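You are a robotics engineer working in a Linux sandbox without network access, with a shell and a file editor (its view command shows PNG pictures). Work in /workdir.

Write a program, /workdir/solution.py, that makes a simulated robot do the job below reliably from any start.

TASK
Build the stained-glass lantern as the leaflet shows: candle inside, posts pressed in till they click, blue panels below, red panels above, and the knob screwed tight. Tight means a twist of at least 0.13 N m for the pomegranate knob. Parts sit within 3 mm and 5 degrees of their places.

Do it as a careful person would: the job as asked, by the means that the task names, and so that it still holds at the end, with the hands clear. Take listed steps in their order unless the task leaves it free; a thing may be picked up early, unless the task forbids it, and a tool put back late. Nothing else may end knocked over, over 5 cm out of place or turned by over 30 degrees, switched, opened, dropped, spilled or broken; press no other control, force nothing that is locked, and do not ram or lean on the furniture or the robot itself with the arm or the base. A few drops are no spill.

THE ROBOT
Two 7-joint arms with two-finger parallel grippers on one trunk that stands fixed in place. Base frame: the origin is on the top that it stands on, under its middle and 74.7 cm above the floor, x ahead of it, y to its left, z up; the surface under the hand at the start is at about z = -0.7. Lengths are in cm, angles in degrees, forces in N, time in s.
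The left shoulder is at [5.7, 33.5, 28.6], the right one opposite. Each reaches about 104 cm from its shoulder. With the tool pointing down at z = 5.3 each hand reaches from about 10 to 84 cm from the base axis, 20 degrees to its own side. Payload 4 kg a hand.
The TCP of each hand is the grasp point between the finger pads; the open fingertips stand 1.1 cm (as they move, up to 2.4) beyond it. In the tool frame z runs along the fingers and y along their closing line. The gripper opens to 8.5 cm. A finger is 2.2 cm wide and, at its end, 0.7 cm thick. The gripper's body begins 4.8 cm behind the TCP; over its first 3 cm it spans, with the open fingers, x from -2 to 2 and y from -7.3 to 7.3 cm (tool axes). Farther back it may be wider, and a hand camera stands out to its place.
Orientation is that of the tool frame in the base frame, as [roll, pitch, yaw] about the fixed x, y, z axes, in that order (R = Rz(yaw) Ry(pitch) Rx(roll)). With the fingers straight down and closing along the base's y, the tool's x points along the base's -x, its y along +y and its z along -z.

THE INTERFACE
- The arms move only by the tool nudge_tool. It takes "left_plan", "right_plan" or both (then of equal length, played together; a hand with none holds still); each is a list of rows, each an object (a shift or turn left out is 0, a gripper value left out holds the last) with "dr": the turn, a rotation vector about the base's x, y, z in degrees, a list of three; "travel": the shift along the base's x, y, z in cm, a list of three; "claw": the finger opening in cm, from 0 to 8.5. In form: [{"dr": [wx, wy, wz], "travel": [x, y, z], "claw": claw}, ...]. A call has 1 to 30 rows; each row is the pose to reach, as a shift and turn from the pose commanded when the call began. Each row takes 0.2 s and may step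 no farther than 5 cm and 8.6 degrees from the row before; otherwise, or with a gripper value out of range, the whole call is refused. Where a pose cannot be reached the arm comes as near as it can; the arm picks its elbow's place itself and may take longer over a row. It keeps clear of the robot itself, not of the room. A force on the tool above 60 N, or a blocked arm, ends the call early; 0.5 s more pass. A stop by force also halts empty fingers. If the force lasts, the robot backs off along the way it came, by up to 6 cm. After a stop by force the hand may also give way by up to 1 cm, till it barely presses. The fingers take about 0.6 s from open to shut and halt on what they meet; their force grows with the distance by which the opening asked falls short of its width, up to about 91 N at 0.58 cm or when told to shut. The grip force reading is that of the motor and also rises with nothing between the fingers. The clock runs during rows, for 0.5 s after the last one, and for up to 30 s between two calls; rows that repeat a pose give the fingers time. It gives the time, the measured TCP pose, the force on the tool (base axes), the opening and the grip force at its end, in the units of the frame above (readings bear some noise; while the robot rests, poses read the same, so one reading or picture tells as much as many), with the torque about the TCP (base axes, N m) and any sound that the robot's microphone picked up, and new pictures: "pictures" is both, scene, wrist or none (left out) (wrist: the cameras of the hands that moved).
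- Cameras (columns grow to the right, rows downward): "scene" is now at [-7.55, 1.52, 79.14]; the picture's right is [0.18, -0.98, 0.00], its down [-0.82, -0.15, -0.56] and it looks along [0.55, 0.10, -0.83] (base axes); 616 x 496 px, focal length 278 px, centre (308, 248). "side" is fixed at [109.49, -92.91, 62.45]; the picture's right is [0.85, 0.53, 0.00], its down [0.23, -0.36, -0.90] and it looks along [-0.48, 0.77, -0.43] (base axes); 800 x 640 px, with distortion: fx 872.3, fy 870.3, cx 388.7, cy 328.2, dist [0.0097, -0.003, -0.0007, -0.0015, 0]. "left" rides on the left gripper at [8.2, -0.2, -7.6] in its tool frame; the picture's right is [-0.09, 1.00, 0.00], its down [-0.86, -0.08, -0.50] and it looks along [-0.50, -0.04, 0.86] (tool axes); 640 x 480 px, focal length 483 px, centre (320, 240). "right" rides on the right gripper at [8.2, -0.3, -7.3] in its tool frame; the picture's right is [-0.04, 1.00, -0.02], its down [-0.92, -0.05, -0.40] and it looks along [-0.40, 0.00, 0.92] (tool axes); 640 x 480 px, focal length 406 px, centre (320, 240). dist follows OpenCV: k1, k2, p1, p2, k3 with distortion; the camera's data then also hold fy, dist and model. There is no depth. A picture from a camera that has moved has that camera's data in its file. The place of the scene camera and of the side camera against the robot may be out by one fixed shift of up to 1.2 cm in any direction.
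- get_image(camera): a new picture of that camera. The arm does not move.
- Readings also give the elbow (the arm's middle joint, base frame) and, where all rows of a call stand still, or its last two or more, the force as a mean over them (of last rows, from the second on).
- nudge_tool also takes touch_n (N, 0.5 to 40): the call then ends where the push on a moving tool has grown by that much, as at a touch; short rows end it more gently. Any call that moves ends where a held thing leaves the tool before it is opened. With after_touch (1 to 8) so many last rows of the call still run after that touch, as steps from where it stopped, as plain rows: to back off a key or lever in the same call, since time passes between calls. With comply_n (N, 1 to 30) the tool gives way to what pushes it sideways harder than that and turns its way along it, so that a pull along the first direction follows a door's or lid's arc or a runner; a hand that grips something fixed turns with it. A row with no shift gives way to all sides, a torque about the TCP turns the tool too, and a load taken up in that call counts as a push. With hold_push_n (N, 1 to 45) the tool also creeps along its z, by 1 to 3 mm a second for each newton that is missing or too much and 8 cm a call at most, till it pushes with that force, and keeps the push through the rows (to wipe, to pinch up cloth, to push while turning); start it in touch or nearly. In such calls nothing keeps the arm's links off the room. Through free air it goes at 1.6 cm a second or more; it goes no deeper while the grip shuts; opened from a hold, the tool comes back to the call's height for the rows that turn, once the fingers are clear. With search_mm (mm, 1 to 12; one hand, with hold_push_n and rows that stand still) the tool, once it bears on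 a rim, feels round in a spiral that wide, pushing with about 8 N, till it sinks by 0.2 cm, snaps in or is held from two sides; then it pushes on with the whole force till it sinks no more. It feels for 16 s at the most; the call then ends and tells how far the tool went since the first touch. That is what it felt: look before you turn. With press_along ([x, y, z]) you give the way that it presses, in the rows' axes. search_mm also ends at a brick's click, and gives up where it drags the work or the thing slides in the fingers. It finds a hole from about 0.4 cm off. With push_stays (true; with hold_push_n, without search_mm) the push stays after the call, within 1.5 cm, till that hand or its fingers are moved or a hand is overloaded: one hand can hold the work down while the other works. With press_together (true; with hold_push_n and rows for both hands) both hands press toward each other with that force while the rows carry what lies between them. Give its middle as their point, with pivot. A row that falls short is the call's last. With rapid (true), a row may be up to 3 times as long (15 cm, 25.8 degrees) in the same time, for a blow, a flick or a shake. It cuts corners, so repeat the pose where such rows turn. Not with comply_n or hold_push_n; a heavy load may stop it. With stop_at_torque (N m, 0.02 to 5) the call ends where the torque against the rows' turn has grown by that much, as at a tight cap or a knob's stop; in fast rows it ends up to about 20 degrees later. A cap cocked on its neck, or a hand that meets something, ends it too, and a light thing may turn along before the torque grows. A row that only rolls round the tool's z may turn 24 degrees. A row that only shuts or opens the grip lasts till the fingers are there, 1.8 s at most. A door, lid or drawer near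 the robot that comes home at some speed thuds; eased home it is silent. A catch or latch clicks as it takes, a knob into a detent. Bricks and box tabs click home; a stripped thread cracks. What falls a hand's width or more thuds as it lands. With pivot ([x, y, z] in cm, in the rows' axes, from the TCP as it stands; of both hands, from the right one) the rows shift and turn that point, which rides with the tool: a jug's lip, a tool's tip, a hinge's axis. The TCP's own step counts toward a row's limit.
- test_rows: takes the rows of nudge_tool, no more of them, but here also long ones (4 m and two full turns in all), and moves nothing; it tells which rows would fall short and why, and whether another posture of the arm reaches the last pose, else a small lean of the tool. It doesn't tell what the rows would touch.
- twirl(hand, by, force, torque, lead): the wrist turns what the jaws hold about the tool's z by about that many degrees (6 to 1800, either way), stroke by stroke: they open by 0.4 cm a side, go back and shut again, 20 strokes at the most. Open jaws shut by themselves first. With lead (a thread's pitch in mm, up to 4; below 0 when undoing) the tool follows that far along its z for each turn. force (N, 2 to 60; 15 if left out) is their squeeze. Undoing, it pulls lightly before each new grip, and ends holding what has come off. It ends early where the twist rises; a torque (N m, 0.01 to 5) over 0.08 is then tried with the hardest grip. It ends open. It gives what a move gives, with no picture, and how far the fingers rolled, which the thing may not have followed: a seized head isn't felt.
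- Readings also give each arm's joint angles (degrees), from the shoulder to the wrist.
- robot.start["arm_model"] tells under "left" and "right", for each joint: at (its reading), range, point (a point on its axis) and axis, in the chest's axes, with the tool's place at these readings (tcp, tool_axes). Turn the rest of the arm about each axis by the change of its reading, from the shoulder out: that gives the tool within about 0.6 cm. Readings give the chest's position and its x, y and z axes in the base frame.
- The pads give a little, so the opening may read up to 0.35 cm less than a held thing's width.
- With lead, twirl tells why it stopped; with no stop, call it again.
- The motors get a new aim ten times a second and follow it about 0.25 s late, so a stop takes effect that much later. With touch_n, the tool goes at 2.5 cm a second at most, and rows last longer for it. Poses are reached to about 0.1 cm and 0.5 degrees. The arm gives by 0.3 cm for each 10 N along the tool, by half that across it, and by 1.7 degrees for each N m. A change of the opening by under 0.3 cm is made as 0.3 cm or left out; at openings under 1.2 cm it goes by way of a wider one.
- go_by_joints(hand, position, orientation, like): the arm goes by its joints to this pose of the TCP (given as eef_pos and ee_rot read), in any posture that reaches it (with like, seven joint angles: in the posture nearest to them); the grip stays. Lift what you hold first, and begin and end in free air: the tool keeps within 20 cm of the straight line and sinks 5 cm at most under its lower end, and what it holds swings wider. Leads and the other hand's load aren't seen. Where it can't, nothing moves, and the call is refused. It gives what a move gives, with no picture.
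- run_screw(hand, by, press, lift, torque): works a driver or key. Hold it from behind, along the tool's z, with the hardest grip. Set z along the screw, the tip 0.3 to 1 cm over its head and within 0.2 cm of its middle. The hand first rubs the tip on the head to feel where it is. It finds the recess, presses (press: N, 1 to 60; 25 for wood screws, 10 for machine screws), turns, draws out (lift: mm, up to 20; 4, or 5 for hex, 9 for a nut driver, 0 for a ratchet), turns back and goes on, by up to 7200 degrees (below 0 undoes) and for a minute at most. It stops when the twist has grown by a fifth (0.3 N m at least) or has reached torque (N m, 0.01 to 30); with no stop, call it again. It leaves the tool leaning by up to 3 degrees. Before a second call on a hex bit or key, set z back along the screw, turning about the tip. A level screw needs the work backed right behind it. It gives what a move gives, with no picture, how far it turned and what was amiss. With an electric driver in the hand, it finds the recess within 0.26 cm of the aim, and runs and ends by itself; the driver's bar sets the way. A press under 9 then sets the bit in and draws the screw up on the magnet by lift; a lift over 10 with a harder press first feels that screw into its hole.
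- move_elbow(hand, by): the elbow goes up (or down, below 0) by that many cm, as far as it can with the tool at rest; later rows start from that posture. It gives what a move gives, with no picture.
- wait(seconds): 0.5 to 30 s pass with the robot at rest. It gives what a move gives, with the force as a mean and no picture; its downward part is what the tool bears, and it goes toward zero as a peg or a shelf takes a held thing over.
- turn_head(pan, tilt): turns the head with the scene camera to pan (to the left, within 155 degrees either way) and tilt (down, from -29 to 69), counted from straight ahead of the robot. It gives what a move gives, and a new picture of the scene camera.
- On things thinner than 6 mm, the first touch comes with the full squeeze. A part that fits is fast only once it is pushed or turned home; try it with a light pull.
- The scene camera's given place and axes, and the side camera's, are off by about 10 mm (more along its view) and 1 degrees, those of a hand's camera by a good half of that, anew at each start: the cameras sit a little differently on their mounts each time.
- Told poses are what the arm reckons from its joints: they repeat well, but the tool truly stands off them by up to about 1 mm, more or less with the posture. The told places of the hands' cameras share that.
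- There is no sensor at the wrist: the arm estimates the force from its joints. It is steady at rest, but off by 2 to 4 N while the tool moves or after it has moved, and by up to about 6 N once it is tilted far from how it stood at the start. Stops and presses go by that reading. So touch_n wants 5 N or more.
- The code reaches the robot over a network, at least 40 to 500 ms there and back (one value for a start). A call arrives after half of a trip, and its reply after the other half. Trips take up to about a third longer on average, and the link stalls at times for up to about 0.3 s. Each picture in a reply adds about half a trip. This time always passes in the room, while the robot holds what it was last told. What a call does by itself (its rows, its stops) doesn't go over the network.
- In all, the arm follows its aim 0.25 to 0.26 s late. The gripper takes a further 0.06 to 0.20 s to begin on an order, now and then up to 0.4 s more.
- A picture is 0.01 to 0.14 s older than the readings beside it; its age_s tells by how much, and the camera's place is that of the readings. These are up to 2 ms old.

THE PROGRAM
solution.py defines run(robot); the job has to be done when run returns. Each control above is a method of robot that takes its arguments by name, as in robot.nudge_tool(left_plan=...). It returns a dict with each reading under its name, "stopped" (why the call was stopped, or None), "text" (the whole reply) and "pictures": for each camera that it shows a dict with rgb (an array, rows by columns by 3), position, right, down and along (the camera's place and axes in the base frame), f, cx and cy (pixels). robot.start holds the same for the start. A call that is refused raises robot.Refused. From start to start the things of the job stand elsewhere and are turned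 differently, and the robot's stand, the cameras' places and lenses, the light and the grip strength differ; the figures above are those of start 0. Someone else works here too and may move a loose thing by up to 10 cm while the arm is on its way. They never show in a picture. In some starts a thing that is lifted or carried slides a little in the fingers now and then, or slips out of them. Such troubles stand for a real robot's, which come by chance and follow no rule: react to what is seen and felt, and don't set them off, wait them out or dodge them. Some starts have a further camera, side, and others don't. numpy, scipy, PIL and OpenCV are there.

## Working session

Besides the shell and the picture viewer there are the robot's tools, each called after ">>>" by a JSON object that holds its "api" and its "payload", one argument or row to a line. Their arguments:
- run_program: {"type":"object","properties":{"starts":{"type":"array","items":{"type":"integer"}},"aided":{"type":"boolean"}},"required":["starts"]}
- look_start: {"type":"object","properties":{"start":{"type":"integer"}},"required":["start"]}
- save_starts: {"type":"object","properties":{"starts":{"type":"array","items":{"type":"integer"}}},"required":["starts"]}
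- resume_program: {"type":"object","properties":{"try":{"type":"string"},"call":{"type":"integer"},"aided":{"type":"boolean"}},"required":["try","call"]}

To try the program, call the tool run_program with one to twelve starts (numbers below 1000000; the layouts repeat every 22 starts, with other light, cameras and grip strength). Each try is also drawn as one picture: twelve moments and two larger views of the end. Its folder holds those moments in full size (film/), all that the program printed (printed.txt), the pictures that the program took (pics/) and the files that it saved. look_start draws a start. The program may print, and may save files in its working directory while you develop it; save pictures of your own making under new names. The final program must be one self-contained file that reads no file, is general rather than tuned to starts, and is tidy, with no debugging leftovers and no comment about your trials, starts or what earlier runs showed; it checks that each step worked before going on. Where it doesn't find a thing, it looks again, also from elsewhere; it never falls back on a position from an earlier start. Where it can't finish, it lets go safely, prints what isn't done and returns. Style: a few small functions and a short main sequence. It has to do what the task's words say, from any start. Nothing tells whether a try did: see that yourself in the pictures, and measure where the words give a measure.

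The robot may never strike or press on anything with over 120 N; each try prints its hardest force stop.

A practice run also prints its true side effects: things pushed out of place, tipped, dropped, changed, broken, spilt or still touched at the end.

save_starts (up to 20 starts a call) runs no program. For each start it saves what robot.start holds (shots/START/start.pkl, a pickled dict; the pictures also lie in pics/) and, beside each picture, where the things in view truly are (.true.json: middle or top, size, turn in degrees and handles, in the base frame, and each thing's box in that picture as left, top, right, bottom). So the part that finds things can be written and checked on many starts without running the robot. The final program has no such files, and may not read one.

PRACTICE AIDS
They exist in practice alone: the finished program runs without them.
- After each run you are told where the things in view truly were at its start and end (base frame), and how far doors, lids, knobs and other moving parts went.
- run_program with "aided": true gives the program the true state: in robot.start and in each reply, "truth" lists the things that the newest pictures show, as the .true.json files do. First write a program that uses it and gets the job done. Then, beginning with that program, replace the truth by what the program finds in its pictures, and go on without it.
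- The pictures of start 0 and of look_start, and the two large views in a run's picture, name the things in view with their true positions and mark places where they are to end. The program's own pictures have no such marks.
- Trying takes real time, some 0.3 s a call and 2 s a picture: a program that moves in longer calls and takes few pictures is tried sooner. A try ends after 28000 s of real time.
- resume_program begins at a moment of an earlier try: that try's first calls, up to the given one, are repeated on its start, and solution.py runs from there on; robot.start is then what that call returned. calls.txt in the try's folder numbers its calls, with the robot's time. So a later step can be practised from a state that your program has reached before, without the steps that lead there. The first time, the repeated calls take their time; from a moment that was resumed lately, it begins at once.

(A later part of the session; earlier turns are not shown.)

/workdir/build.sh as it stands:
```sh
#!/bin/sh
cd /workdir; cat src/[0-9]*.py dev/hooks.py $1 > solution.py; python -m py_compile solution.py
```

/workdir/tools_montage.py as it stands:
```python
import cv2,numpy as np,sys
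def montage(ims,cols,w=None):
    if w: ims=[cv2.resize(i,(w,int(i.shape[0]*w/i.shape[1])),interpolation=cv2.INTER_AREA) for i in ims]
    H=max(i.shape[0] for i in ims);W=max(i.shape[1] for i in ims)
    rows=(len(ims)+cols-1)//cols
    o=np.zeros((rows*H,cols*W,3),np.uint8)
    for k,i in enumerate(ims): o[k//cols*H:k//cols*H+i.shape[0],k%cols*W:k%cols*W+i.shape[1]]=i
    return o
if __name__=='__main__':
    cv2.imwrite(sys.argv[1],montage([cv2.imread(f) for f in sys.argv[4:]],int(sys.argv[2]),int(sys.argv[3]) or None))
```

```bash
cd /workdir && cat src/60_plan.py src/70_job.py dev/hooks.py
```

```text
# ---------------------------------------------------------------- planning a move

HOVER = 1.5  # how far above its seat's mouth a part is lined up
REACH = 60  # the greatest remoteness at which the lantern can be built
BACK = pose(-5 * UP)  # from a grasp to where its approach begins


@dataclass
class Hold:
    """An arm holding a part that is at this pose, and how awkward that is."""
    arm: Arm
    grasp: Grasp
    pose: np.ndarray
    cost: float = 0.0

    @property
    def tool(self):
        return self.pose @ self.grasp.pose


@dataclass
class Plan:
    """Where a part is taken and where it is put, and on the way perhaps given and taken over."""
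    start: Hold
    goal: Hold
    seated: bool = False
    meeting: tuple = ()


def strain(arm, T, hand, heights):
    """How awkward a tool pose is; infinite where it is out of reach or the hand would touch something."""
    if not (arm.reaches(T) and arm.reaches(T @ BACK)) or heights.gap(heights.close, points := apply(T, hand)) < 0.02:
        return np.inf
    cramped = heights.gap(heights.roomy, points) < 0.02
    return (arm.angles(T)[2] / 100) ** 2 + cramped + sum(not arm.reaches(raised(T, h), 1) for h in (0, 15))


def remoteness(arms, T):
    """How far a place is from the shoulders. The left arm's parts allow its hand to lean, so it reaches farther."""
    return max(norm((T[:3, 3] - arm.shoulder)[:2]) - 10 * (arm.name == "left") for arm in arms)


class Planner:
    """Finds the next move for one part."""

    def __init__(self, arms, table, part):
        self.arms, self.table, self.part, self.kind, self.heights = arms, table, part, part.kind, table.heights(part)
        self.ways = [Hold(arm, grasp, part.pose, grasp.cost + 2 * i)
                     for i, arm in enumerate(arms) for grasp in self.kind.grasps]
        self.picks = self.holds(self.ways, [part.pose])
        if not self.picks and self.kind.name == "rail":  # a rail also turns to meet pads that come a little askew
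            self.picks = self.holds(self.ways, [raised(part.pose, 0.25) @ pose(turn=(a, 0, 0)) for a in (10, -10)])

    def holds(self, ways, poses):
        """Those of the ways that can hold the part at one of the poses, the easiest first."""
        found = []
        for way in ways:
            options = [(P, strain(way.arm, P @ way.grasp.pose, way.grasp.hand, self.heights) + 3 * i / len(poses))
                       for i, T in enumerate(poses) for P in T @ self.kind.turns if (P @ way.grasp.pose)[2, 2] < -0.5]
            T, cost = min(options, key=last, default=(None, np.inf))
            found.append(Hold(way.arm, way.grasp, T, way.cost + cost))
        return sorted((hold for hold in found if hold.cost < np.inf), key=lambda hold: hold.cost)

    def carries(self, start, goal, height=HOVER):
        held = Thing(self.kind, inv(start.grasp.pose))
        return start.arm.route(start.tool, raised(goal.tool, height), self.heights, start.grasp.width, held)

    def seat_holds(self, ways):
        """Holds at the free seat that is farthest away. The knob has to be held along its axis."""
        seats = self.table.free_seats(self.kind) or [self.table.base @ T for T in self.kind.seats]
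        seat = max(seats, key=lambda T: norm(T[:3, 3] - self.ways[0].arm.shoulder))
        return self.holds([way for way in ways if self.kind.name != "knob" or way.grasp.pose[2, 2] < -0.999], [seat])

    def to_seat(self):
        if self.kind.name == "base":
            return self.to_building_site()
        for goal in self.seat_holds(self.picks):
            start = next(pick for pick in self.picks if pick.arm is goal.arm and pick.grasp is goal.grasp)
            if self.carries(start, goal, self.kind.entry + 2 * HOVER):
                return Plan(start, goal, seated=True)

    def to_building_site(self):
        """Takes the base to where both arms can work on it."""
        yaw = heading(self.part.pose[:3, 0])
        places = self.table.free_places(self.part, yaws=yaw + np.arange(-45, 45, 15), step=2)
        places = [T for T in places if remoteness(self.arms, T) < REACH - 2]
        return self.to_table(places[:40])

    def to_table(self, places):
        for start in self.picks:
            for goal in self.holds([start], places):
                if self.carries(start, goal):
                    return Plan(start, goal)

    def meeting(self, giver, taker):
        """Two holds in the air, with each hand leaning to its own side and well clear of the other."""
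        giver_hand = cKDTree(apply(giver.grasp.pose, giver.grasp.hand))
        for turn in self.kind.turns:
            G = turn @ taker.grasp.pose
            if giver_hand.query(apply(G, taker.grasp.hand), distance_upper_bound=2)[0].min() > 1.2:
                axes = [(0, -hold.arm.side, -1) for hold in (giver, taker)], [giver.grasp.pose[:3, 2], G[:3, 2]]
                R = pose(turn=Rotation.align_vectors(*axes)[0].as_rotvec(degrees=True))
                for T in (yawed(yaw, (44, 0, 32)) @ R for yaw in (0, -25, 25)):
                    pair = Hold(giver.arm, giver.grasp, T), Hold(taker.arm, taker.grasp, T @ turn)
                    if all(strain(hold.arm, hold.tool, hold.grasp.hand, self.heights) < 2 for hold in pair):
                        return pair

    def by_other_hand(self, places):
        """The other hand takes the part over and stands it up."""
        upright = [way for way in self.ways if way.grasp.pose[2, 2] < -0.9 and way.grasp.opening > way.grasp.width + 1]
        for start, taker in sorted(product(self.picks, upright), key=lambda pair: pair[0].cost + pair[1].cost):
            square = abs(start.grasp.pose[:3, 2] @ taker.grasp.pose[:3, 2]) < 0.5
            if start.arm is not taker.arm and square and (pair := self.meeting(start, taker)):
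                for goal in self.holds([taker], places):
                    if self.carries(start, pair[0]) and self.carries(pair[1], goal):
                        return Plan(start, goal, meeting=pair)

    def to_better_place(self):
        """Stands the part where it can be taken for its seat; failing that, lays it with its top toward the robot."""
        ways = self.seat_holds(self.ways)[:3]
        places = [T for T in self.table.free_places(self.part) if self.holds(ways, [T])][:60]
        lying = self.table.free_places(self.part, (0, -90, 0), (-30, 0, 30))[:60]
        if self.kind.name == "post":
            return self.to_table(lying)
        return self.to_table(places) or self.by_other_hand(places) or self.to_table(lying)


# ---------------------------------------------------------------- the job

STEPS = ("base", "candle", "post", "blue panel", "rail", "red panel", "frame", "roof", "knob")
SEARCH = [(0, 0), (0, 0), (0.13, 0), (-0.13, 0), (0, 0.13), (0, -0.13), (0.27, 0), (-0.27, 0)]


class Builder:
    def __init__(self, robot):
        self.robot, self.arms = robot, [Arm(robot, "left"), Arm(robot, "right")]

    def look_round(self):
        for arm in self.arms:
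            arm.unwind()
        (left, right), bases, sizes = zip(*map(calibrate, self.arms))
        self.table = Table(placed(bases[0], np.mean(bases, 0)[:3, 3]), np.mean(sizes), self.arms)
        self.table.take_stock(left, right)

    def nearest_first(self, T):
        return sorted(self.arms, key=lambda arm: norm(T[:3, 3] - arm.shoulder))

    def go(self, arm, T, claw=None):
        """Sends the other arm home and this one to T."""
        heights = self.table.heights()
        for other in self.arms:
            if other is not arm and not other.held and not near(other.aim, other.home, 1, 5):
                other.travel(other.home, heights)
        arm.travel(T, heights, claw)

    def next_move(self, parts):
        """One of the parts and a plan that seats it or else brings it nearer to that."""
        planners = []
        for part in parts:
            planners.append(Planner(self.nearest_first(part.pose), self.table, part))
            if plan := planners[-1].to_seat():
                return part, plan
        for planner in planners:
            if plan := planner.to_better_place():
                return planner.part, plan
        raise Trouble("no part can be taken")

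    def inspect(self, part, hold):
        """Looks at a part from close by, from two sides."""
        arm, views, heights = hold.arm, [], self.table.heights()
        for side in (1, -1):
            poses = [hold.tool @ pose((0, side * y, -back)) for y, back in product((7, 4.5, 2, 0), (8, 12, 16))]
            self.go(arm, min(poses, key=lambda T: strain(arm, T @ pose(UP), hand_points(8.5), heights) == np.inf), 8.5)
            views.append(arm.look())
        poses = [pose(d) @ part.pose for d in NUDGES + [BOARD * UP, -BOARD * UP]]
        if part.kind.name == "rail":
            poses += [T @ pose(turn=(90, 0, 0)) for T in poses]
        T, score = self.table.refit(part, views, poses, (8, 6, 4, 3, 2, 2))
        if score < 0.3:
            raise Trouble(f"the {part.kind.name} is not where it was")
        part.pose = T

    def grasp(self, hold, part):
        """Closes in from BACK and grips."""
        arm, grasp, kind = hold.arm, hold.grasp, part.kind
        if not arm.move(hold.tool, 0.5, touch_n=7) and not near(arm.pose, hold.tool, 0.25, 2):
            raise Trouble(f"the hand met something on its way to the {kind.name}")
        arm.grip(0)
        if abs(arm.width - grasp.width) > 0.3:
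            raise Trouble(f"the hand missed the {kind.name}")
        # The pads centre and square the part; along and across them it stays as it was.
        (shift, turn), closing = change(grasp.pose, inv(placed(hold.pose, part.pose[:3, 3])) @ arm.pose), grasp.pose[:3, 1]
        T = placed(pose(turn=closing * (turn @ closing)) @ grasp.pose, grasp.pose[:3, 3] + shift - closing * (shift @ closing))
        arm.held = Thing(kind, inv(T))

    def pick(self, part, plan):
        arm = plan.start.arm
        self.go(arm, plan.start.tool @ BACK, plan.start.grasp.opening)
        self.grasp(plan.start, part)
        self.table.loose.remove(part)
        arm.move(raised(arm.aim, 2.5), 0.9)

    def release(self, hold):
        hold.arm.grip(hold.grasp.opening)
        hold.arm.held = None
        hold.arm.move(hold.arm.aim @ BACK, 1.5)

    def hand_over(self, giver, taker):
        self.go(giver.arm, giver.pose @ inv(giver.arm.held.pose))
        self.go(taker.arm, taker.tool @ BACK @ BACK @ BACK, taker.grasp.opening)
        taker.arm.move(taker.tool @ BACK, 2)
        self.grasp(taker, Thing(giver.arm.held.kind, taker.pose))
        self.release(giver)
        giver.arm.move(giver.arm.aim @ BACK @ BACK)

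    def set_down(self, part, hold):
        T = hold.pose @ inv(hold.arm.held.pose)
        self.go(hold.arm, raised(T, HOVER))
        hold.arm.lower(T, HOVER)
        self.release(hold)
        self.table.loose.insert(0, Thing(part.kind, hold.pose, part.redness))

    def sight(self, arm, T):
        """Sees, from two places near T, how the part sits in the hand and where the lantern stands."""
        held, views = arm.held, []
        for aside in ((0.7, 0.8, 1.5), (0, 0, 0)):
            arm.move(pose(aside) @ T)
            views.append(arm.look())
        still, shape = copy(views[-1]), joined([(held.kind.shape, held.pose)])
        still.image = np.mean([view.image for view in views], 0)
        fits = [fit(shape, raised(still.tool, -d), [still], (.02, .003, .02, .05, .1, .05)) for d in (0, .25, .5, .75, -.25)]
        if "panel" not in held.kind.name:
            held.pose = inv(still.tool) @ max(fits, key=last)[0] @ held.pose
        hidden = fingers(arm.width) + [apply(held.pose, piece) for piece in held.kind.shape.pieces]
        if not self.table.refit_lantern([view.mask_out(hidden) for view in views]):
            log("the lantern is not where it was")

    def insert(self, hold):
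        """Lowers the part into its seat, trying again a little to the side where it stops short."""
        arm, kind, seat = hold.arm, hold.arm.held.kind, inv(self.table.base) @ hold.pose

        def tool(aside=(0, 0)):
            return self.table.base @ seat @ pose((*aside, 0)) @ inv(arm.held.pose)

        self.go(arm, raised(tool(), kind.entry + 2 * HOVER))
        arm.heard = ""
        for aside in SEARCH:
            self.sight(arm, raised(tool(), kind.entry + HOVER))
            arm.move(raised(tool(aside), kind.entry + 0.7))
            if arm.lower(tool(aside), kind.entry + 0.7) < min(1.2, kind.entry - 0.35):
                return seat
            arm.move(raised(tool(aside), kind.entry + HOVER), 1)
        raise Trouble(f"the {kind.name} would not go in")

    def press_post(self, arm):
        for force in (14, 22, 32, 40):
            if "snap" not in arm.heard:
                arm.move(raised(arm.aim, -2.2), 0.15, touch_n=force)
        if "snap" not in arm.heard:
            raise Trouble("the post did not click")

    def check_seat(self, arm, kind, seat):
        part, views = Thing(kind, self.table.base @ seat), [arm.look()]
        self.table.refit(part, views)
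        self.table.built.append(Thing(kind, seat))

    def advance(self, kind):
        """Makes one move toward seating a part of this kind."""
        parts = [part for part in self.table.loose if part.kind is kind]
        if kind.name == "base" and parts and remoteness(self.arms, parts[0].pose) < REACH:
            return self.table.build_on(parts[0])
        part, plan = self.next_move(parts)
        self.inspect(part, plan.start)
        part, plan = self.next_move([part])
        self.pick(part, plan)
        if plan.meeting:
            self.hand_over(*plan.meeting)
        if not plan.seated:
            return self.set_down(part, plan.goal)
        seat, arm = self.insert(plan.goal), plan.goal.arm
        if kind.name == "post":
            self.press_post(arm)
        if kind.name == "knob":
            arm.look()
            raise Trouble("stop")
        self.release(plan.goal)
        self.check_seat(arm, kind, seat)


def run(robot):
    builder = Builder(robot)
    try:
        builder.look_round()
        resumed(builder)
    except Trouble as trouble:
        print("Not done:", trouble)


def resumed(builder):
    for kind in map(builder.table.kinds.get, STEPS):
        while builder.table.free_seats(kind):
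            builder.advance(kind)




# ================= development hooks (not part of the final program)
import pickle, time, os, traceback
np.set_printoptions(precision=2,suppress=True,linewidth=200)
_LOG=open('log.txt','w'); _T0=time.time(); _N=[0]
def log(*a): print('%3d %4.0f'%(_N[0],time.time()-_T0),*a,file=_LOG,flush=True)
def show(T): return '[%.2f %.2f %.2f] y%.1f t%.1f'%(*T[:3,3],heading(T[:3,0]),np.degrees(np.arccos(np.clip(abs(T[2,2]),-1,1))))
def dshow(A,B): s,t=change(A,B); return 'd%s r%s'%(s,t.round(1))
class _Robot:
    def __init__(s,r): s.r=r; s.start=r.start; s.Refused=r.Refused
    def __getattr__(s,k):
        def f(**kw):
            try: out=getattr(s.r,k)(**kw)
            except s.r.Refused as e: log('REFUSED',k,e); raise
            _N[0]+=1
            if k=='get_image':
                p=out['pictures'][kw['camera']]; cv2.imwrite('v%03d.jpg'%_N[0],p['rgb'][:,:,::-1],[1,96]); s.truth=out.get('truth')
            else:
                h=kw.get('hand') or ('left' if 'left_plan' in kw else 'right'); o={a:b for a,b in kw.items() if 'plan' not in a}
                if o or out['stopped'] or out.get('heard') or 'reach' in out['text'] or len(kw.get(h+'_plan',[]))==2:
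                    extra=[l for l in out['text'].split('\n') if not l.startswith(('left_','right_','left joints','right joints','chest','head ','time_s'))]
                    log('   ',h[0],k if k!='nudge_tool' else '',o,out[h+'_eef_pos'],'F',out[h+'_wrist_force'],'w',out[h+'_grip_width'],out[h+'_gripper_force'],' / '.join(extra).replace('the force on the tool changed by as much as was asked; the commanded pose now lies on the row\'s line, as far along as the tool got','touch').replace(' (left hand)','').replace(' (right hand)','')[:330])
            return out
        return f
_look=Arm.look
def _l(self):
    v=_look(self); v.n=_N[0]; pickle.dump(dict(tool=v.tool,mount=v.mount,wood=v.wood,focal=v.focal,centre=v.centre,width=self.width,held=self.held and (self.held.kind.name,self.held.pose),truth=self.robot.truth),open('v%03d.pkl'%v.n,'wb'))
    if self.held and self.robot.truth:
        k=self.held.kind; P=v.tool@self.held.pose; V=np.vstack(k.shape.pieces); c=apply(P,(V.max(0)+V.min(0))/2)
        x=min(self.robot.truth,key=lambda x:norm(x['centre']-c))
        if norm(x['centre']-c)<3: log('     true in hand',(x['centre']-c)@P[:3,:3],'tilt',x['tilt'])
    return v
Arm.look=_l
def overlay(view,items,tag):
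    z=2; im=cv2.resize((255*(view.image[:,:,::-1].clip(0,255)/255)**.7).astype('u1'),None,fx=z,fy=z,interpolation=cv2.INTER_CUBIC)
    for (shape,T),col in zip(items,[(0,255,0),(255,255,0),(0,0,255)]*9):
        M=inv(view.camera)@T
        for u in view.pixels(M,shape.points[shape.visible(inv(M)[:3,3])]):
            if abs(u).max()<1e4: cv2.circle(im,tuple(np.round((u+.5)*z-.5).astype(int)),1,col,-1)
    cv2.imwrite('o%03d_%s.jpg'%(view.n,tag.replace(' ','')),im)
_FITS=[]; _fit=fit
def fit(shape,T,views,*a,**k):
    r=_fit(shape,T,views,*a,**k); _FITS.append((shape,T,views,*r)); del _FITS[:-200]; return r
def report(tag):
    groups={}
    for f in _FITS: groups.setdefault(id(f[0]),[]).append(f)
    per={}
    for g in groups.values():
        b=max(g,key=last); log('  fit',tag,'%.2f'%b[4],dshow(np.eye(4),inv(g[0][1])@b[3]),np.array(sorted(x[4] for x in g)[-2:-5:-1]) if len(g)>1 else '')
        for v in b[2]: per.setdefault(v,[]).append((b[0],b[3]))
    for v,items in per.items(): overlay(v,items,tag)
    _FITS.clear()
def wrap(cls,name,before=None,after=None):
    if not hasattr(cls,name): return
    f=getattr(cls,name)
    def g(*a,**k):
        if before: before(*a,**k)
        try: r=f(*a,**k)
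        except Trouble as e:
            log('  TROUBLE in',name,e)
            if after and 0<len(_FITS)<150: report(name)
            raise
        if after: after(r,*a,**k)
        return r
    setattr(cls,name,g)
for _n in ('inspect','sight','check_seat','check_hold'): wrap(Builder,_n,lambda *a,**k:_FITS.clear(),lambda r,*a,_n=_n,**k:report(_n))
def _plan(b,part,p):
    log('  plan',p.start.arm.name,part.kind.name,'SEAT' if p.seated else 'HANDOVER' if p.meeting else 'RELAY','grasp',show(p.start.grasp.pose),'open %.1f'%p.start.grasp.opening,'from',show(p.start.pose),'to',show(p.goal.pose))
wrap(Builder,'pick',_plan)
def _upd(r,t,views,*a,**k):
    log('  update',[v.n for v in views],'missing',{n:t.missing(k) for n,k in t.kinds.items() if t.missing(k)>0},'base',show(t.base),[(x.kind.name,show(x.pose)) for x in t.loose if x not in t._old] if t._old else '')
wrap(Table,'update',lambda t,*a,**k:setattr(t,'_old',list(t.loose)),_upd)
_lower=Arm.lower
def _low(a,T,h,*x,**k):
    r=_lower(a,T,h,*x,**k); log('   left',(a.pose-T)[:3,3],'of %.1f'%h); return r
Arm.lower=_low
def print(*a,file=None,**k):
    import builtins; builtins.print(*a,file=file,**k)
    if file is None: log('PRINT',*a)
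def state(b):
    t=b.table; P=lambda L:[(x.kind.name,x.pose,x.redness) for x in L]
    return dict(base=t.base,size=t.size,level=t.level,built=P(t.built),loose=P(t.loose),fixtures=P(t.fixtures),n=_N[0],
        arms=[{k:v for k,v in vars(a).items() if k not in ('robot','reply','held')} for a in b.arms])
def _inst(b,name,*a): pickle.dump(state(b),open('s%03d.pkl'%_N[0],'wb')); log('ADVANCE',name.name)
wrap(Builder,'advance',_inst)
wrap(Builder,'look_round',None,lambda r,b:log('stock',len(b.table.loose),len(b.table.fixtures),'base',show(b.table.base),'size %.3f'%state(b)['size']))
def restore(b,robot,s):
    b.robot=robot; b.arms=[]
    for d in s['arms']:
        a=Arm.__new__(Arm); vars(a).update(d); a.robot=robot; a.held=None; a.read(robot.start); b.arms.append(a)
    t=b.table=Table(s['base'],s['size'],[]); t.level=s['level']
    for k in ('built','loose','fixtures'): setattr(t,k,[Thing(t.kinds[n],*T) for n,*T in s[k]])
    _N[0]=s['n']
_run=run
def run(robot):
    cv2.setNumThreads(1)
    robot=_Robot(robot)
    try:
        if 'RESUME' in globals():
            b=Builder.__new__(Builder); s=pickle.load(open(RESUME,'rb'))
            if 'left_eef_pos' not in robot.start: robot.start=robot.r.wait(seconds=.5); s['n']+=1
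            restore(b,robot,s); resumed(b)
        else: _run(robot)
    except Exception: print(traceback.format_exc()[-900:])
    print('calls',_N[0],'wall %.0f'%(time.time()-_T0))
```

```bash
cd /workdir && ./build.sh && echo ok
```

```text
ok
```

>>> {"api": "run_program", "payload": {
  "starts": [32,36],
  "aided": true
}}

```text
start 32: the program ran to its end; ended at 569 s after 265 calls; force stops 0; side effects: the hand isn't clear of lantern low3; picture: runs/012_start32/film.png
truly, at the start (base frame, cm): lantern base middle [50.5, 2.2, 1.1], turned 57.0 degrees; lantern candle middle [42.3, 40.8, 2.8], turned -75.0 degrees; blue lattice panel middle [70.9, -22.0, 3.7], turned -96.0 degrees; red lattice panel middle [68.7, -33.8, 3.7], turned -97.0 degrees; cross rail middle [53.6, -14.8, 1.0], turned 93.0 degrees; blue lattice panel middle [54.9, -31.5, 3.7], turned 79.0 degrees; red lattice panel middle [65.1, -33.5, 3.7], turned 79.0 degrees; cross rail middle [40.5, -17.2, 0.2], turned 95.0 degrees; blue lattice panel middle [58.5, -32.8, 3.7], turned 79.0 degrees; red lattice panel middle [57.4, -19.0, 3.7], turned -101.0 degrees; cross rail middle [39.3, -45.0, 0.2], turned 84.0 degrees; blue lattice panel middle [62.5, -20.1, 3.7], turned -101.0 degrees; red lattice panel middle [67.6, -21.1, 3.7], turned 79.0 degrees; cross rail middle [32.6, -33.1, 0.2], turned -21.0 degrees; top frame middle [64.5, 25.1, 1.0], turned 138.0 degrees; lantern roof middle [64.6, 44.2, 3.2], turned -50.0 degrees
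truly, at the end (base frame, cm): lantern base middle [50.6, 2.1, 1.1], turned 57.0 degrees; lantern candle middle [50.6, 2.1, 3.4], turned -149.0 degrees; blue lattice panel middle [54.7, -0.5, 5.7], turned -123.0 degrees; red lattice panel middle [68.7, -33.8, 3.7], turned -97.0 degrees; cross rail middle [53.6, -14.8, 1.0], turned 93.0 degrees; blue lattice panel middle [53.2, 6.2, 5.7], turned -33.0 degrees; red lattice panel middle [65.0, -33.5, 3.7], turned 79.0 degrees; cross rail middle [40.5, -17.2, 0.2], turned 95.0 degrees; blue lattice panel middle [46.6, 4.7, 5.7], turned 57.0 degrees; red lattice panel middle [57.4, -19.0, 3.7], turned -101.0 degrees; cross rail middle [39.3, -45.0, 0.2], turned 84.0 degrees; blue lattice panel middle [62.6, -20.1, 3.7], turned -101.0 degrees; red lattice panel middle [67.6, -21.1, 3.7], turned 79.0 degrees; cross rail middle [32.6, -33.1, 0.2], turned -21.0 degrees; top frame middle [64.5, 25.1, 1.0], turned 138.0 degrees; lantern roof middle [64.5, 44.2, 3.2], turned -51.0 degrees
Not done: a part slipped from the right hand
calls 265 wall 855

start 36: the program ran to its end; ended at 166 s after 77 calls; force stops 0; side effects: lantern base is still touched; picture: runs/012_start36/film.png
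truly, at the start (base frame, cm): lantern base middle [65.3, 4.2, 0.6], turned -76.0 degrees; lantern candle middle [40.7, 25.2, 2.4], turned 68.0 degrees; blue lattice panel middle [71.4, -33.0, 3.2], turned -73.0 degrees; red lattice panel middle [72.9, -19.7, 3.2], turned -83.0 degrees; cross rail middle [54.5, -27.6, 0.5], turned 102.0 degrees; blue lattice panel middle [64.4, -21.1, 3.2], turned -66.0 degrees; red lattice panel middle [56.3, -22.1, 3.2], turned 96.0 degrees; cross rail middle [28.2, -31.0, -0.3], turned -122.0 degrees; blue lattice panel middle [59.4, -20.7, 3.2], turned -98.0 degrees; red lattice panel middle [60.5, -34.3, 3.2], turned -74.0 degrees; cross rail middle [47.6, -22.5, 0.5], turned 91.0 degrees; blue lattice panel middle [68.1, -33.5, 3.2], turned 96.0 degrees; red lattice panel middle [57.7, -34.7, 3.2], turned -84.0 degrees; cross rail middle [51.8, -42.9, 0.5], turned -42.0 degrees; top frame middle [62.6, 28.4, 0.5], turned -53.0 degrees; lantern roof middle [57.1, 40.8, 3.0], turned -63.0 degrees
truly, at the end (base frame, cm): lantern base middle [65.3, 4.0, 0.6], turned -76.0 degrees; lantern candle middle [40.7, 25.2, 2.4], turned 68.0 degrees; blue lattice panel middle [71.4, -33.0, 3.2], turned -73.0 degrees; red lattice panel middle [72.9, -19.7, 3.2], turned -83.0 degrees; cross rail middle [54.5, -27.6, 0.5], turned 102.0 degrees; blue lattice panel middle [64.4, -21.1, 3.2], turned -66.0 degrees; red lattice panel middle [56.3, -22.1, 3.2], turned 96.0 degrees; cross rail middle [28.2, -31.0, -0.3], turned -122.0 degrees; blue lattice panel middle [59.4, -20.7, 3.2], turned -98.0 degrees; red lattice panel middle [60.5, -34.3, 3.2], turned -74.0 degrees; cross rail middle [47.6, -22.5, 0.5], turned 91.0 degrees; blue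 lattice panel middle [68.1, -33.5, 3.2], turned 96.0 degrees; red lattice panel middle [57.7, -34.7, 3.2], turned -84.0 degrees; cross rail middle [51.8, -42.9, 0.5], turned -42.0 degrees; top frame middle [62.6, 28.4, 0.5], turned -53.0 degrees; lantern roof middle [57.1, 40.8, 3.0], turned -63.0 degrees
Not done: the hand missed the base
calls 77 wall 253
```

```bash
cd /workdir && tail -22 runs/012_start36/log.txt | cut -c1-260; echo; tail -42 runs/012_start32/log.txt | cut -c1-360
```

```text
 70  182   update [6, 8, 10, 12, 14, 16, 18, 20, 22, 24, 26, 28] missing {'blue panel': 4, 'rail': 4, 'red panel': 4} base [65.38 4.26 -0.79] y13.8 t0.0 [('post', '[53.04 25.84 -0.08] y27.9 t0.0'), ('post', '[55.92 19.95 -0.08] y27.0 t0.0'), ('post', '[50.23 3
 70  204   update [39, 41, 43, 45, 47, 49, 51, 53, 55, 57, 59, 61] missing {} base [65.38 4.26 -0.79] y13.8 t0.0 [('blue panel', '[64.44 -21.10 3.19] y114.2 t0.0'), ('blue panel', '[71.50 -33.04 3.19] y107.6 t0.0'), ('blue panel', '[68.18 -33.52 3.19] y96.6 t0
 70  204 stock 21 5 base [65.38 4.26 -0.79] y13.8 t0.0 size 0.991
 70  204 ADVANCE base
 74  242   fit inspect 0.81 d[ 0.    0.07 -0.07] r[ 0.1 -0.1  0. ] [0.81 0.81 0.81]
 74  243   plan left base RELAY grasp [0.00 3.86 3.73] y-0.0 t0.0 open 7.0 from [65.33 4.30 -0.79] y13.7 t0.0 to [54.00 -2.00 -0.79] y-76.3 t0.0
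 76  250     l  {'touch_n': 7} [64.4, 8.04, 2.89] F [1.9, 0.9, -0.7] w 7.04 0.0 
 77  253     l  {} [64.37, 7.98, 2.89] F [0.9, -0.3, 0.8] w 4.59 42.3 
 77  253   TROUBLE in pick the hand missed the base
 77  253   TROUBLE in advance the hand missed the base
 77  253 PRINT Not done: the hand missed the base
 77  253 PRINT calls 77 wall 253

216  700     r  {'touch_n': 6} [53.19, 6.2, 10.41] F [1.0, 1.6, 0.3] w 0.48 68.7 stopped in row 11: touch
216  700    left [-0.02  0.05  0.68] of 14.9
217  702     r  {} [53.19, 6.2, 10.4] F [1.2, 1.3, -0.5] w 2.48 0.0 
219  705   fit check_seat 0.51 d[-0.37 -0.05 -0.  ] r[ 0.  -0.   0.3] 
219  705 ADVANCE blue panel
223  715   fit inspect 0.71 d[-0.02  0.04  0.01] r[0.1 0.  0.1] [0.71 0.71 0.5 ]
223  715   plan right blue panel SEAT grasp [0.00 0.00 3.93] y180.0 t0.0 open 2.5 from [70.89 -22.07 3.71] y-96.2 t0.0 to [54.65 -0.54 5.76] y-122.7 t0.0
225  722     r  {'touch_n': 7} [70.86, -22.07, 7.65] F [1.1, 0.6, 1.4] w 2.52 0.0 
226  724     r  {} [70.86, -22.07, 7.67] F [1.1, 0.6, 1.3] w 0.48 69.0 
230  736      true in hand [-0.11 -0.07 -0.01] tilt 0
232  739      true in hand [-0.09 -0.06 -0.09] tilt 0
232  740   fit sight 0.73 d[ 0.01 -0.    0.  ] r[ 0.  0. -0.] [0.69 0.68 0.59]
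232  740   fit sight 0.73 d[ 0.01 -0.02  0.  ] r[-0. -0.  0.] [0.73 0.73 0.73]
234  755     r  {'touch_n': 6} [54.68, -0.57, 13.9] F [0.6, 0.4, 0.8] w 0.48 69.1 
235  761     r  {'touch_n': 6} [54.63, -0.51, 9.71] F [-0.3, 0.5, 0.0] w 0.44 69.8 stopped in row 15: touch
235  761    left [-0.04  0.03 -0.01] of 14.9
236  764     r  {} [54.63, -0.51, 9.7] F [-0.2, 0.8, -0.7] w 2.48 0.0 
238  767   fit check_seat 0.67 d[-0.28 -0.01 -0.  ] r[ 0.  -0.   0.3] 
238  767 ADVANCE blue panel
242  776   fit inspect 0.70 d[0.03 0.04 0.03] r[ 0.1  0.  -0.3] [0.7 0.7 0.7]
242  777   plan right blue panel SEAT grasp [0.00 0.00 3.93] y180.0 t0.0 open 2.5 from [58.52 -32.80 3.71] y-101.4 t0.0 to [46.51 4.70 5.76] y-122.7 t0.0
244  783     r  {'touch_n': 7} [58.54, -32.84, 7.66] F [0.5, 1.0, -0.9] w 2.52 0.1 
245  785     r  {} [58.54, -32.84, 7.67] F [0.3, 1.7, -1.9] w 0.48 69.4 
249  798      true in hand [-0.02  0.02 -0.01] tilt 0
251  802      true in hand [-0.   -0.03 -0.05] tilt 0
251  802   fit sight 0.65 d[ 0.01 -0.    0.  ] r[ 0.  0. -0.] [0.6  0.58 0.5 ]
251  802   fit sight 0.75 d[ 0.01 -0.04  0.  ] r[-0.  -0.   0.1] [0.75 0.75 0.75]
253  819     r  {'touch_n': 6} [46.55, 4.66, 13.92] F [1.3, 0.4, 1.0] w 0.44 69.3 
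254  827     r  {'touch_n': 6} [46.53, 4.62, 9.72] F [0.2, 0.6, -1.4] w 0.44 69.8 stopped in row 15: touch
254  827    left [ 0.   -0.04 -0.  ] of 14.9
255  829     r  {} [46.53, 4.62, 9.71] F [0.6, 0.6, -2.1] w 2.48 0.1 
257  832   fit check_seat 0.68 d[ 0.11  0.01 -0.  ] r[0.  0.  0.3] 
257  832 ADVANCE blue panel
261  842   fit inspect 0.66 d[0.03 0.04 0.08] r[-0.  0. -0.] [0.66 0.66 0.62]
261  843   plan right blue panel SEAT grasp [0.00 0.00 3.93] y180.0 t0.0 open 2.5 from [62.49 -20.11 3.71] y-101.5 t0.0 to [48.01 -2.01 5.76] y147.3 t0.0
263  850     r  {'touch_n': 7} [62.52, -20.12, 7.58] F [0.7, 1.6, 0.4] w 2.45 0.0 
264  852     r  {} [62.53, -20.11, 7.6] F [0.6, 1.5, 0.8] w 0.48 69.6 
265  855     r  {} [62.53, -20.13, 10.08] F [3.2, 0.6, -3.0] w 0.0 58.2 stopped in row 5: the held thing left the tool; the commanded pose is now the measured one
265  855   TROUBLE in pick a part slipped from the right hand
265  855   TROUBLE in advance a part slipped from the right hand
265  855 PRINT Not done: a part slipped from the right hand
265  855 PRINT calls 265 wall 855
```

View /workdir/runs/012_start36/film.png

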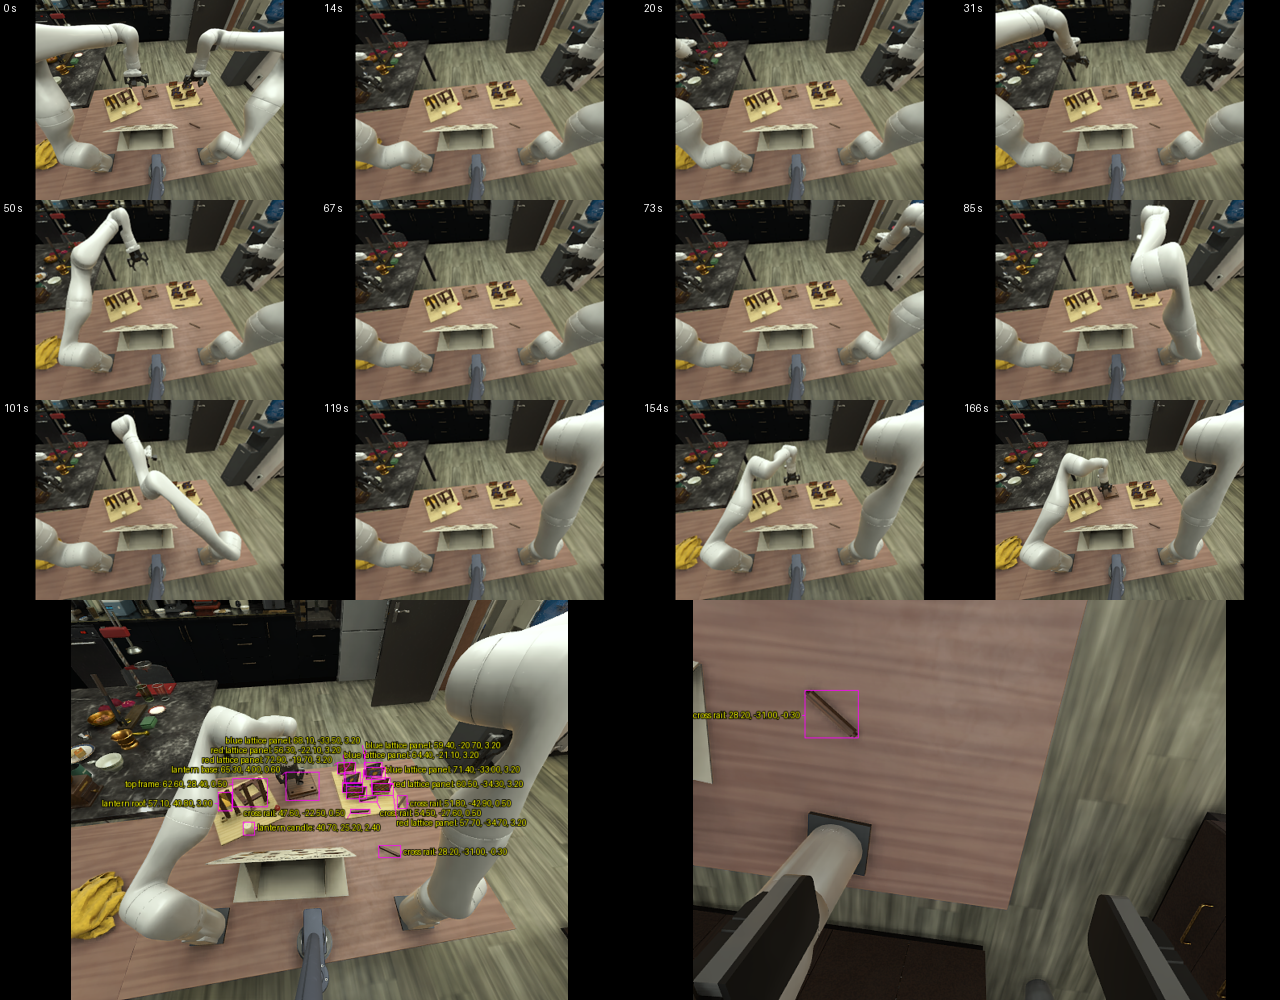

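```bash
cd /workdir && head -12 runs/012_start36/log.txt | cut -c1-460; echo; grep -E "true in hand|left \[|plan|fit|snap|heard" runs/012_start32/log.txt | head -80 | cut -c1-200
```

```text
 70  182   update [6, 8, 10, 12, 14, 16, 18, 20, 22, 24, 26, 28] missing {'blue panel': 4, 'rail': 4, 'red panel': 4} base [65.38 4.26 -0.79] y13.8 t0.0 [('post', '[53.04 25.84 -0.08] y27.9 t0.0'), ('post', '[55.92 19.95 -0.08] y27.0 t0.0'), ('post', '[50.23 31.77 -0.08] y32.2 t0.0'), ('post', '[48.52 35.59 -0.08] y25.4 t0.0'), ('frame', '[62.77 28.61 -0.08] y36.6 t0.0'), ('roof', '[57.22 40.99 -0.08] y27.0 t0.0'), ('candle', '[40.80 25.33 -0.08] y-1.7 t0.
 70  204   update [39, 41, 43, 45, 47, 49, 51, 53, 55, 57, 59, 61] missing {} base [65.38 4.26 -0.79] y13.8 t0.0 [('blue panel', '[64.44 -21.10 3.19] y114.2 t0.0'), ('blue panel', '[71.50 -33.04 3.19] y107.6 t0.0'), ('blue panel', '[68.18 -33.52 3.19] y96.6 t0.0'), ('blue panel', '[59.41 -20.64 3.19] y81.8 t0.0'), ('red panel', '[60.58 -34.30 3.19] y106.3 t0.0'), ('red panel', '[57.74 -34.70 3.19] y96.2 t0.0'), ('red panel', '[56.30 -22.06 3.19] y96.6 t0.0
 70  204 stock 21 5 base [65.38 4.26 -0.79] y13.8 t0.0 size 0.991
 70  204 ADVANCE base
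 74  242   fit inspect 0.81 d[ 0.    0.07 -0.07] r[ 0.1 -0.1  0. ] [0.81 0.81 0.81]
 74  243   plan left base RELAY grasp [0.00 3.86 3.73] y-0.0 t0.0 open 7.0 from [65.33 4.30 -0.79] y13.7 t0.0 to [54.00 -2.00 -0.79] y-76.3 t0.0
 76  250     l  {'touch_n': 7} [64.4, 8.04, 2.89] F [1.9, 0.9, -0.7] w 7.04 0.0 
 77  253     l  {} [64.37, 7.98, 2.89] F [0.9, -0.3, 0.8] w 4.59 42.3 
 77  253   TROUBLE in pick the hand missed the base
 77  253   TROUBLE in advance the hand missed the base
 77  253 PRINT Not done: the hand missed the base
 77  253 PRINT calls 77 wall 253

 74  263   fit inspect 0.40 d[ 0.04 -0.06  0.  ] r[ 0.   0.  -0.5] [0.4 0.4 0.4]
 74  263   plan left candle SEAT grasp [0.00 0.00 4.83] y180.0 t0.0 open 5.4 from [42.33 40.67 0.45] y-138.7 t0.0 to [50.47 2.15 1.00] y147.3 t0.0
 81  288      true in hand [-0.12 -0.06  0.02] tilt 0
 83  292      true in hand [-0.13 -0.04 -0.03] tilt 0
 83  292   fit sight 0.51 d[-0.   -0.   -0.01] r[ 0.  0. -0.] [0.33 0.3  0.29]
 83  292   fit sight 0.65 d[-0.06  0.09 -0.  ] r[ 0. -0. -0.] [0.65 0.65 0.65]
 85  303    left [0.   0.05 0.01] of 2.2
 88  308   fit check_seat 0.70 d[-0.12 -0.   -0.01] r[ 0.  -0.   0.5] 
 92  317   fit inspect 0.72 d[-0.04  0.01  0.06] r[-0.1  0.  -0.2] [0.72 0.47 0.46]
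 92  318   plan left post SEAT grasp [0.00 0.00 15.07] y180.0 t0.0 open 3.9 from [48.06 19.56 0.45] y-173.9 t0.0 to [51.83 -4.55 1.27] y147.3 t0.0
101  345   fit sight 0.31 d[-0.02 -0.   -0.02] r[ 0. -0. -0.] [0.23 0.22 0.19]
101  345   fit sight 0.63 d[-0.01 -0.04 -0.  ] r[0. 0. 0.] [0.63 0.63 0.63]
103  357    left [-0.02 -0.09  0.02] of 1.9
104  362     l  {'touch_n': 14} [51.91, -4.66, 16.27] F [-0.3, -0.3, 0.6] w 1.84 72.8 heard: snap / stopped in row 8: touch
107  367   fit check_seat 0.63 d[-0.07 -0.   -0.  ] r[ 0.1 -0.  -0.2] 
111  376   fit inspect 0.74 d[-0.01 -0.03  0.04] r[-0.   0.2  2.1] [0.5  0.49 0.49]
111  377   plan left post SEAT grasp [0.00 0.00 15.07] y180.0 t0.0 open 3.9 from [51.10 40.81 0.45] y167.9 t0.0 to [57.09 3.58 1.27] y147.3 t0.0
120  405   fit sight 0.57 d[-0.04 -0.   -0.04] r[ 0.1 -0.  -0. ] [0.46 0.43 0.4 ]
120  405   fit sight 0.74 d[-0.01 -0.04 -0.  ] r[-0.   0.   0.1] [0.74 0.74 0.74]
122  416    left [-0.05  0.01  0.07] of 1.9
123  422     l  {'touch_n': 14} [57.15, 3.55, 16.29] F [2.0, 2.1, 1.0] w 1.84 72.8 heard: snap / stopped in row 9: touch
126  428   fit check_seat 0.66 d[-0.07  0.04 -0.  ] r[ 0.1  0.1 -0.5] 
130  437   fit inspect 0.69 d[ 0.04 -0.03  0.09] r[-0.1 -0.   1.8] [0.48 0.45 0.43]
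130  437   plan left post SEAT grasp [0.00 0.00 15.07] y180.0 t0.0 open 3.9 from [51.40 31.94 0.45] y176.7 t0.0 to [43.72 0.60 1.27] y147.5 t0.0
139  468   fit sight 0.60 d[-0.05 -0.   -0.04] r[ 0.1 -0.1 -0. ] [0.53 0.5  0.43]
139  468   fit sight 0.63 d[-0.01 -0.07 -0.  ] r[0.  0.  0.1] [0.63 0.63 0.63]
141  479    left [-0.03  0.    0.03] of 1.9
142  483     l  {'touch_n': 14} [43.77, 0.56, 16.21] F [1.2, 0.6, -0.1] w 1.87 72.8 heard: snap / stopped in row 6: touch
145  488   fit check_seat 0.72 d[-0.   -0.01 -0.01] r[ 0.1 -0.1 -0.1] 
149  497   fit inspect 0.71 d[ 0.02 -0.04  0.08] r[-0.1  0.   0.8] [0.5  0.47 0.41]
149  498   plan left post SEAT grasp [0.00 0.00 15.07] y180.0 t0.0 open 3.9 from [50.99 25.42 0.45] y176.7 t0.0 to [48.98 8.73 1.27] y147.6 t0.0
158  526   fit sight 0.54 d[-0.03 -0.   -0.03] r[ 0.1 -0.  -0. ] [0.46 0.45 0.39]
158  526   fit sight 0.74 d[-0.03  0.01  0.  ] r[-0.  0. -0.] [0.74 0.74 0.36]
160  534    left [ 0.04 -0.05  1.21] of 1.9
165  545   fit sight 0.68 d[-0.01  0.   -0.02] r[ 0.1  0.  -0. ] [0.59 0.55 0.5 ]
165  545   fit sight 0.70 d[-0.01 -0.02 -0.  ] r[-0.  0. -0.] [0.7  0.7  0.35]
167  553    left [-0.01 -0.    1.18] of 1.9
172  564   fit sight 0.75 d[-0.  0. -0.] r[-0.  0.  0.] [0.61 0.56 0.53]
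172  564   fit sight 0.74 d[0.01 0.03 0.  ] r[-0.   0.  -0.1] [0.74 0.73 0.35]
174  572    left [-0.01  0.01  1.24] of 1.9
179  582   fit sight 0.72 d[-0.  0. -0.] r[-0.  0.  0.] [0.57 0.54 0.51]
179  582   fit sight 0.74 d[-0.   -0.02 -0.  ] r[-0.  0.  0.] [0.74 0.74 0.35]
181  589    left [-0.08  0.02  1.24] of 1.9
186  600   fit sight 0.74 d[-0.  0. -0.] r[-0.  0.  0.] [0.56 0.55 0.52]
186  600   fit sight 0.73 d[-0.   -0.01  0.  ] r[-0.  0. -0.] [0.73 0.73 0.37]
188  608    left [ 0.02 -0.03  1.25] of 1.9
193  618   fit sight 0.74 d[-0.  0.  0.] r[-0.  0.  0.] [0.61 0.57 0.55]
193  618   fit sight 0.75 d[ 0.01 -0.   -0.  ] r[-0.   0.   0.1] [0.75 0.75 0.36]
195  628    left [ 0.02 -0.07  0.05] of 1.9
196  633     l  {'touch_n': 14} [49.12, 8.76, 16.27] F [-3.9, 0.8, 2.0] w 1.84 72.2 heard: snap / stopped in row 7: touch
199  639   fit check_seat 0.71 d[-0.02 -0.08 -0.01] r[ 0.1 -0.1 -0.5] 
204  653   fit inspect 0.67 d[0.03 0.01 0.06] r[-0.   0.1  0.3] [0.67 0.67 0.51]
204  653   plan right blue panel SEAT grasp [0.00 0.00 3.93] y180.0 t0.0 open 2.5 from [54.89 -31.49 3.71] y-101.3 t0.0 to [53.08 6.10 5.76] y147.5 t0.0
211  677      true in hand [-0.03 -0.04 -0.67] tilt 0
213  680      true in hand [-0.03 -0.04 -0.77] tilt 0
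213  681   fit sight 0.59 d[ 0.   -0.    0.75] r[ 0.  0. -0.] [0.57 0.5  0.46]
213  681   fit sight 0.74 d[ 0.12 -0.03  0.  ] r[-0.   0.  -0.3] [0.74 0.74 0.74]
216  700    left [-0.02  0.05  0.68] of 14.9
219  705   fit check_seat 0.51 d[-0.37 -0.05 -0.  ] r[ 0.  -0.   0.3] 
223  715   fit inspect 0.71 d[-0.02  0.04  0.01] r[0.1 0.  0.1] [0.71 0.71 0.5 ]
223  715   plan right blue panel SEAT grasp [0.00 0.00 3.93] y180.0 t0.0 open 2.5 from [70.89 -22.07 3.71] y-96.2 t0.0 to [54.65 -0.54 5.76] y-122.7 t0.0
230  736      true in hand [-0.11 -0.07 -0.01] tilt 0
232  739      true in hand [-0.09 -0.06 -0.09] tilt 0
232  740   fit sight 0.73 d[ 0.01 -0.    0.  ] r[ 0.  0. -0.] [0.69 0.68 0.59]
232  740   fit sight 0.73 d[ 0.01 -0.02  0.  ] r[-0. -0.  0.] [0.73 0.73 0.73]
235  761    left [-0.04  0.03 -0.01] of 14.9
238  767   fit check_seat 0.67 d[-0.28 -0.01 -0.  ] r[ 0.  -0.   0.3] 
242  776   fit inspect 0.70 d[0.03 0.04 0.03] r[ 0.1  0.  -0.3] [0.7 0.7 0.7]
242  777   plan right blue panel SEAT grasp [0.00 0.00 3.93] y180.0 t0.0 open 2.5 from [58.52 -32.80 3.71] y-101.4 t0.0 to [46.51 4.70 5.76] y-122.7 t0.0
249  798      true in hand [-0.02  0.02 -0.01] tilt 0
251  802      true in hand [-0.   -0.03 -0.05] tilt 0
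251  802   fit sight 0.65 d[ 0.01 -0.    0.  ] r[ 0.  0. -0.] [0.6  0.58 0.5 ]
251  802   fit sight 0.75 d[ 0.01 -0.04  0.  ] r[-0.  -0.   0.1] [0.75 0.75 0.75]
254  827    left [ 0.   -0.04 -0.  ] of 14.9
257  832   fit check_seat 0.68 d[ 0.11  0.01 -0.  ] r[0.  0.  0.3] 
261  842   fit inspect 0.66 d[0.03 0.04 0.08] r[-0.  0. -0.] [0.66 0.66 0.62]
261  843   plan right blue panel SEAT grasp [0.00 0.00 3.93] y180.0 t0.0 open 2.5 from [62.49 -20.11 3.71] y-101.5 t0.0 to [48.01 -2.01 5.76] y147.3 t0.0
```

```bash
cd /workdir && ls runs/012_start32 | grep '^o' | tr '\n' ' '; cat dev/env.py; sed -n '/^15[3-9]/,/^199/p' runs/012_start32/log.txt | grep -E "touch" | cut -c1-200
```

```text
o072_inspect.jpg o074_inspect.jpg o081_sight.jpg o083_sight.jpg o088_check_seat.jpg o090_inspect.jpg o092_inspect.jpg o099_sight.jpg o101_sight.jpg o107_check_seat.jpg o109_inspect.jpg o111_inspect.jpg o118_sight.jpg o120_sight.jpg o126_check_seat.jpg o128_inspect.jpg o130_inspect.jpg o137_sight.jpg o139_sight.jpg o145_check_seat.jpg o147_inspect.jpg o149_inspect.jpg o156_sight.jpg o158_sight.jpg o163_sight.jpg o165_sight.jpg o170_sight.jpg o172_sight.jpg o177_sight.jpg o179_sight.jpg o184_sight.jpg o186_sight.jpg o191_sight.jpg o193_sight.jpg o199_check_seat.jpg o202_inspect.jpg o204_inspect.jpg o211_sight.jpg o213_sight.jpg o219_check_seat.jpg o221_inspect.jpg o223_inspect.jpg o230_sight.jpg o232_sight.jpg o238_check_seat.jpg o240_inspect.jpg o242_inspect.jpg o249_sight.jpg o251_sight.jpg o257_check_seat.jpg o259_inspect.jpg o261_inspect.jpg import sys,glob,pickle,time,os
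sys.path[:0]=['/workdir']
from tools_montage import montage
for _f in sorted(glob.glob('/workdir/src/[0-9]*.py')): exec(compile(open(_f).read(),_f,'exec'))
np.set_printoptions(precision=3,suppress=True,linewidth=160)
def canvas(view,z=2,gain=1.3):
    im=(255*(view.image[:,:,::-1].clip(0,255)/255)**(1/gain)).astype('u1')
    return cv2.resize(im,None,fx=z,fy=z,interpolation=cv2.INTER_CUBIC)
def draw(view,shape,T,im=None,z=2,col=(0,255,0),M=None):
    if im is None: im=canvas(view,z)
    if M is None: M=inv(view.camera)@T
    for u in view.pixels(M,shape.points[shape.visible(inv(M)[:3,3])]):
        u=np.round((u+.5)*z-.5).astype(int)
        if abs(u).max()<1e4: cv2.circle(im,tuple(u),1 if z>2 else 0,col,-1)
    return im
def crop(view,shape,T,size=600,margin=12):
    u=view.pixels(inv(view.camera)@T,shape.points); u=u.clip([0,0],[640,480]); c=(u.max(0)+u.min(0))/2; h=(u.max(0)-u.min(0)).max()/2+margin
    z=size/(2*h); im=draw(view,shape,T,z=z); im=cv2.copyMakeBorder(im,size,size,size,size,0)
    x,y=((c-h)*z).astype(int)+size
    return im[y:y+size,x:x+size]
def oldview(f,fix,w=8.53):
    p=pickle.load(open(f,'rb')); tool=np.eye(4); tool[:3,:3]=p['R']; tool[:3,3]=p['p']
    return View(p,tool,inv(tool)@camera_pose(p)@fix,w)
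def show(T): return '[%.2f %.2f %.2f] yaw %.1f tilt %.1f'%(*T[:3,3],heading(T[:3,0]),np.degrees(np.arccos(np.clip(T[2,2],-1,1))))

def load(run,n,masked=True):
    d=pickle.load(open(f'/workdir/runs/{run}/v{n:03d}.pkl','rb')); rgb=cv2.imread(f'/workdir/runs/{run}/v{n:03d}.jpg')[:,:,::-1]
    v=View(dict(rgb=rgb,f=d['focal'],cx=d['centre'][0]+.5,cy=d['centre'][1]+.5),d['tool'],d['mount'],d.get('wood',np.zeros(3))); v.truth=d['truth']; v.width=d['width']; v.d=d; v.n=n
    return v.mask_out(fingers(d['width'])) if masked else v
def dshow(A,B): s,t=change(A,B); return 'd%s r%s'%(s.round(3),t.round(2))
def table_of(run,n):
    s=pickle.load(open(f'/workdir/runs/{run}/s{n:03d}.pkl','rb')); t=Table(s['base'],s['size'],[]); t.level=s['level']
    for k in ('built','loose','fixtures'): setattr(t,k,[Thing(t.kinds[n],*T) for n,*T in s[k]])
    t.s=s; return t
160  534     l  {'touch_n': 6} [49.02, 8.65, 17.52] F [0.8, 0.0, -0.3] w 1.87 72.7 stopped in row 8: touch
167  553     l  {'touch_n': 6} [48.99, 8.67, 17.47] F [1.0, 1.8, -1.3] w 1.87 72.3 stopped in row 8: touch
174  572     l  {'touch_n': 6} [48.88, 8.78, 17.52] F [-1.6, 0.6, 1.6] w 1.87 72.7 stopped in row 9: touch
181  589     l  {'touch_n': 6} [49.04, 8.63, 17.52] F [0.5, 0.3, -0.6] w 1.84 72.2 stopped in row 8: touch
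188  608     l  {'touch_n': 6} [48.98, 8.53, 17.53] F [-0.1, 0.5, 0.8] w 1.84 73.2 stopped in row 9: touch
195  628     l  {'touch_n': 6} [49.12, 8.72, 16.34] F [-0.5, 0.2, 1.2] w 1.84 72.7 stopped in row 15: touch
196  633     l  {'touch_n': 14} [49.12, 8.76, 16.27] F [-3.9, 0.8, 2.0] w 1.84 72.2 heard: snap / stopped in row 7: touch
```

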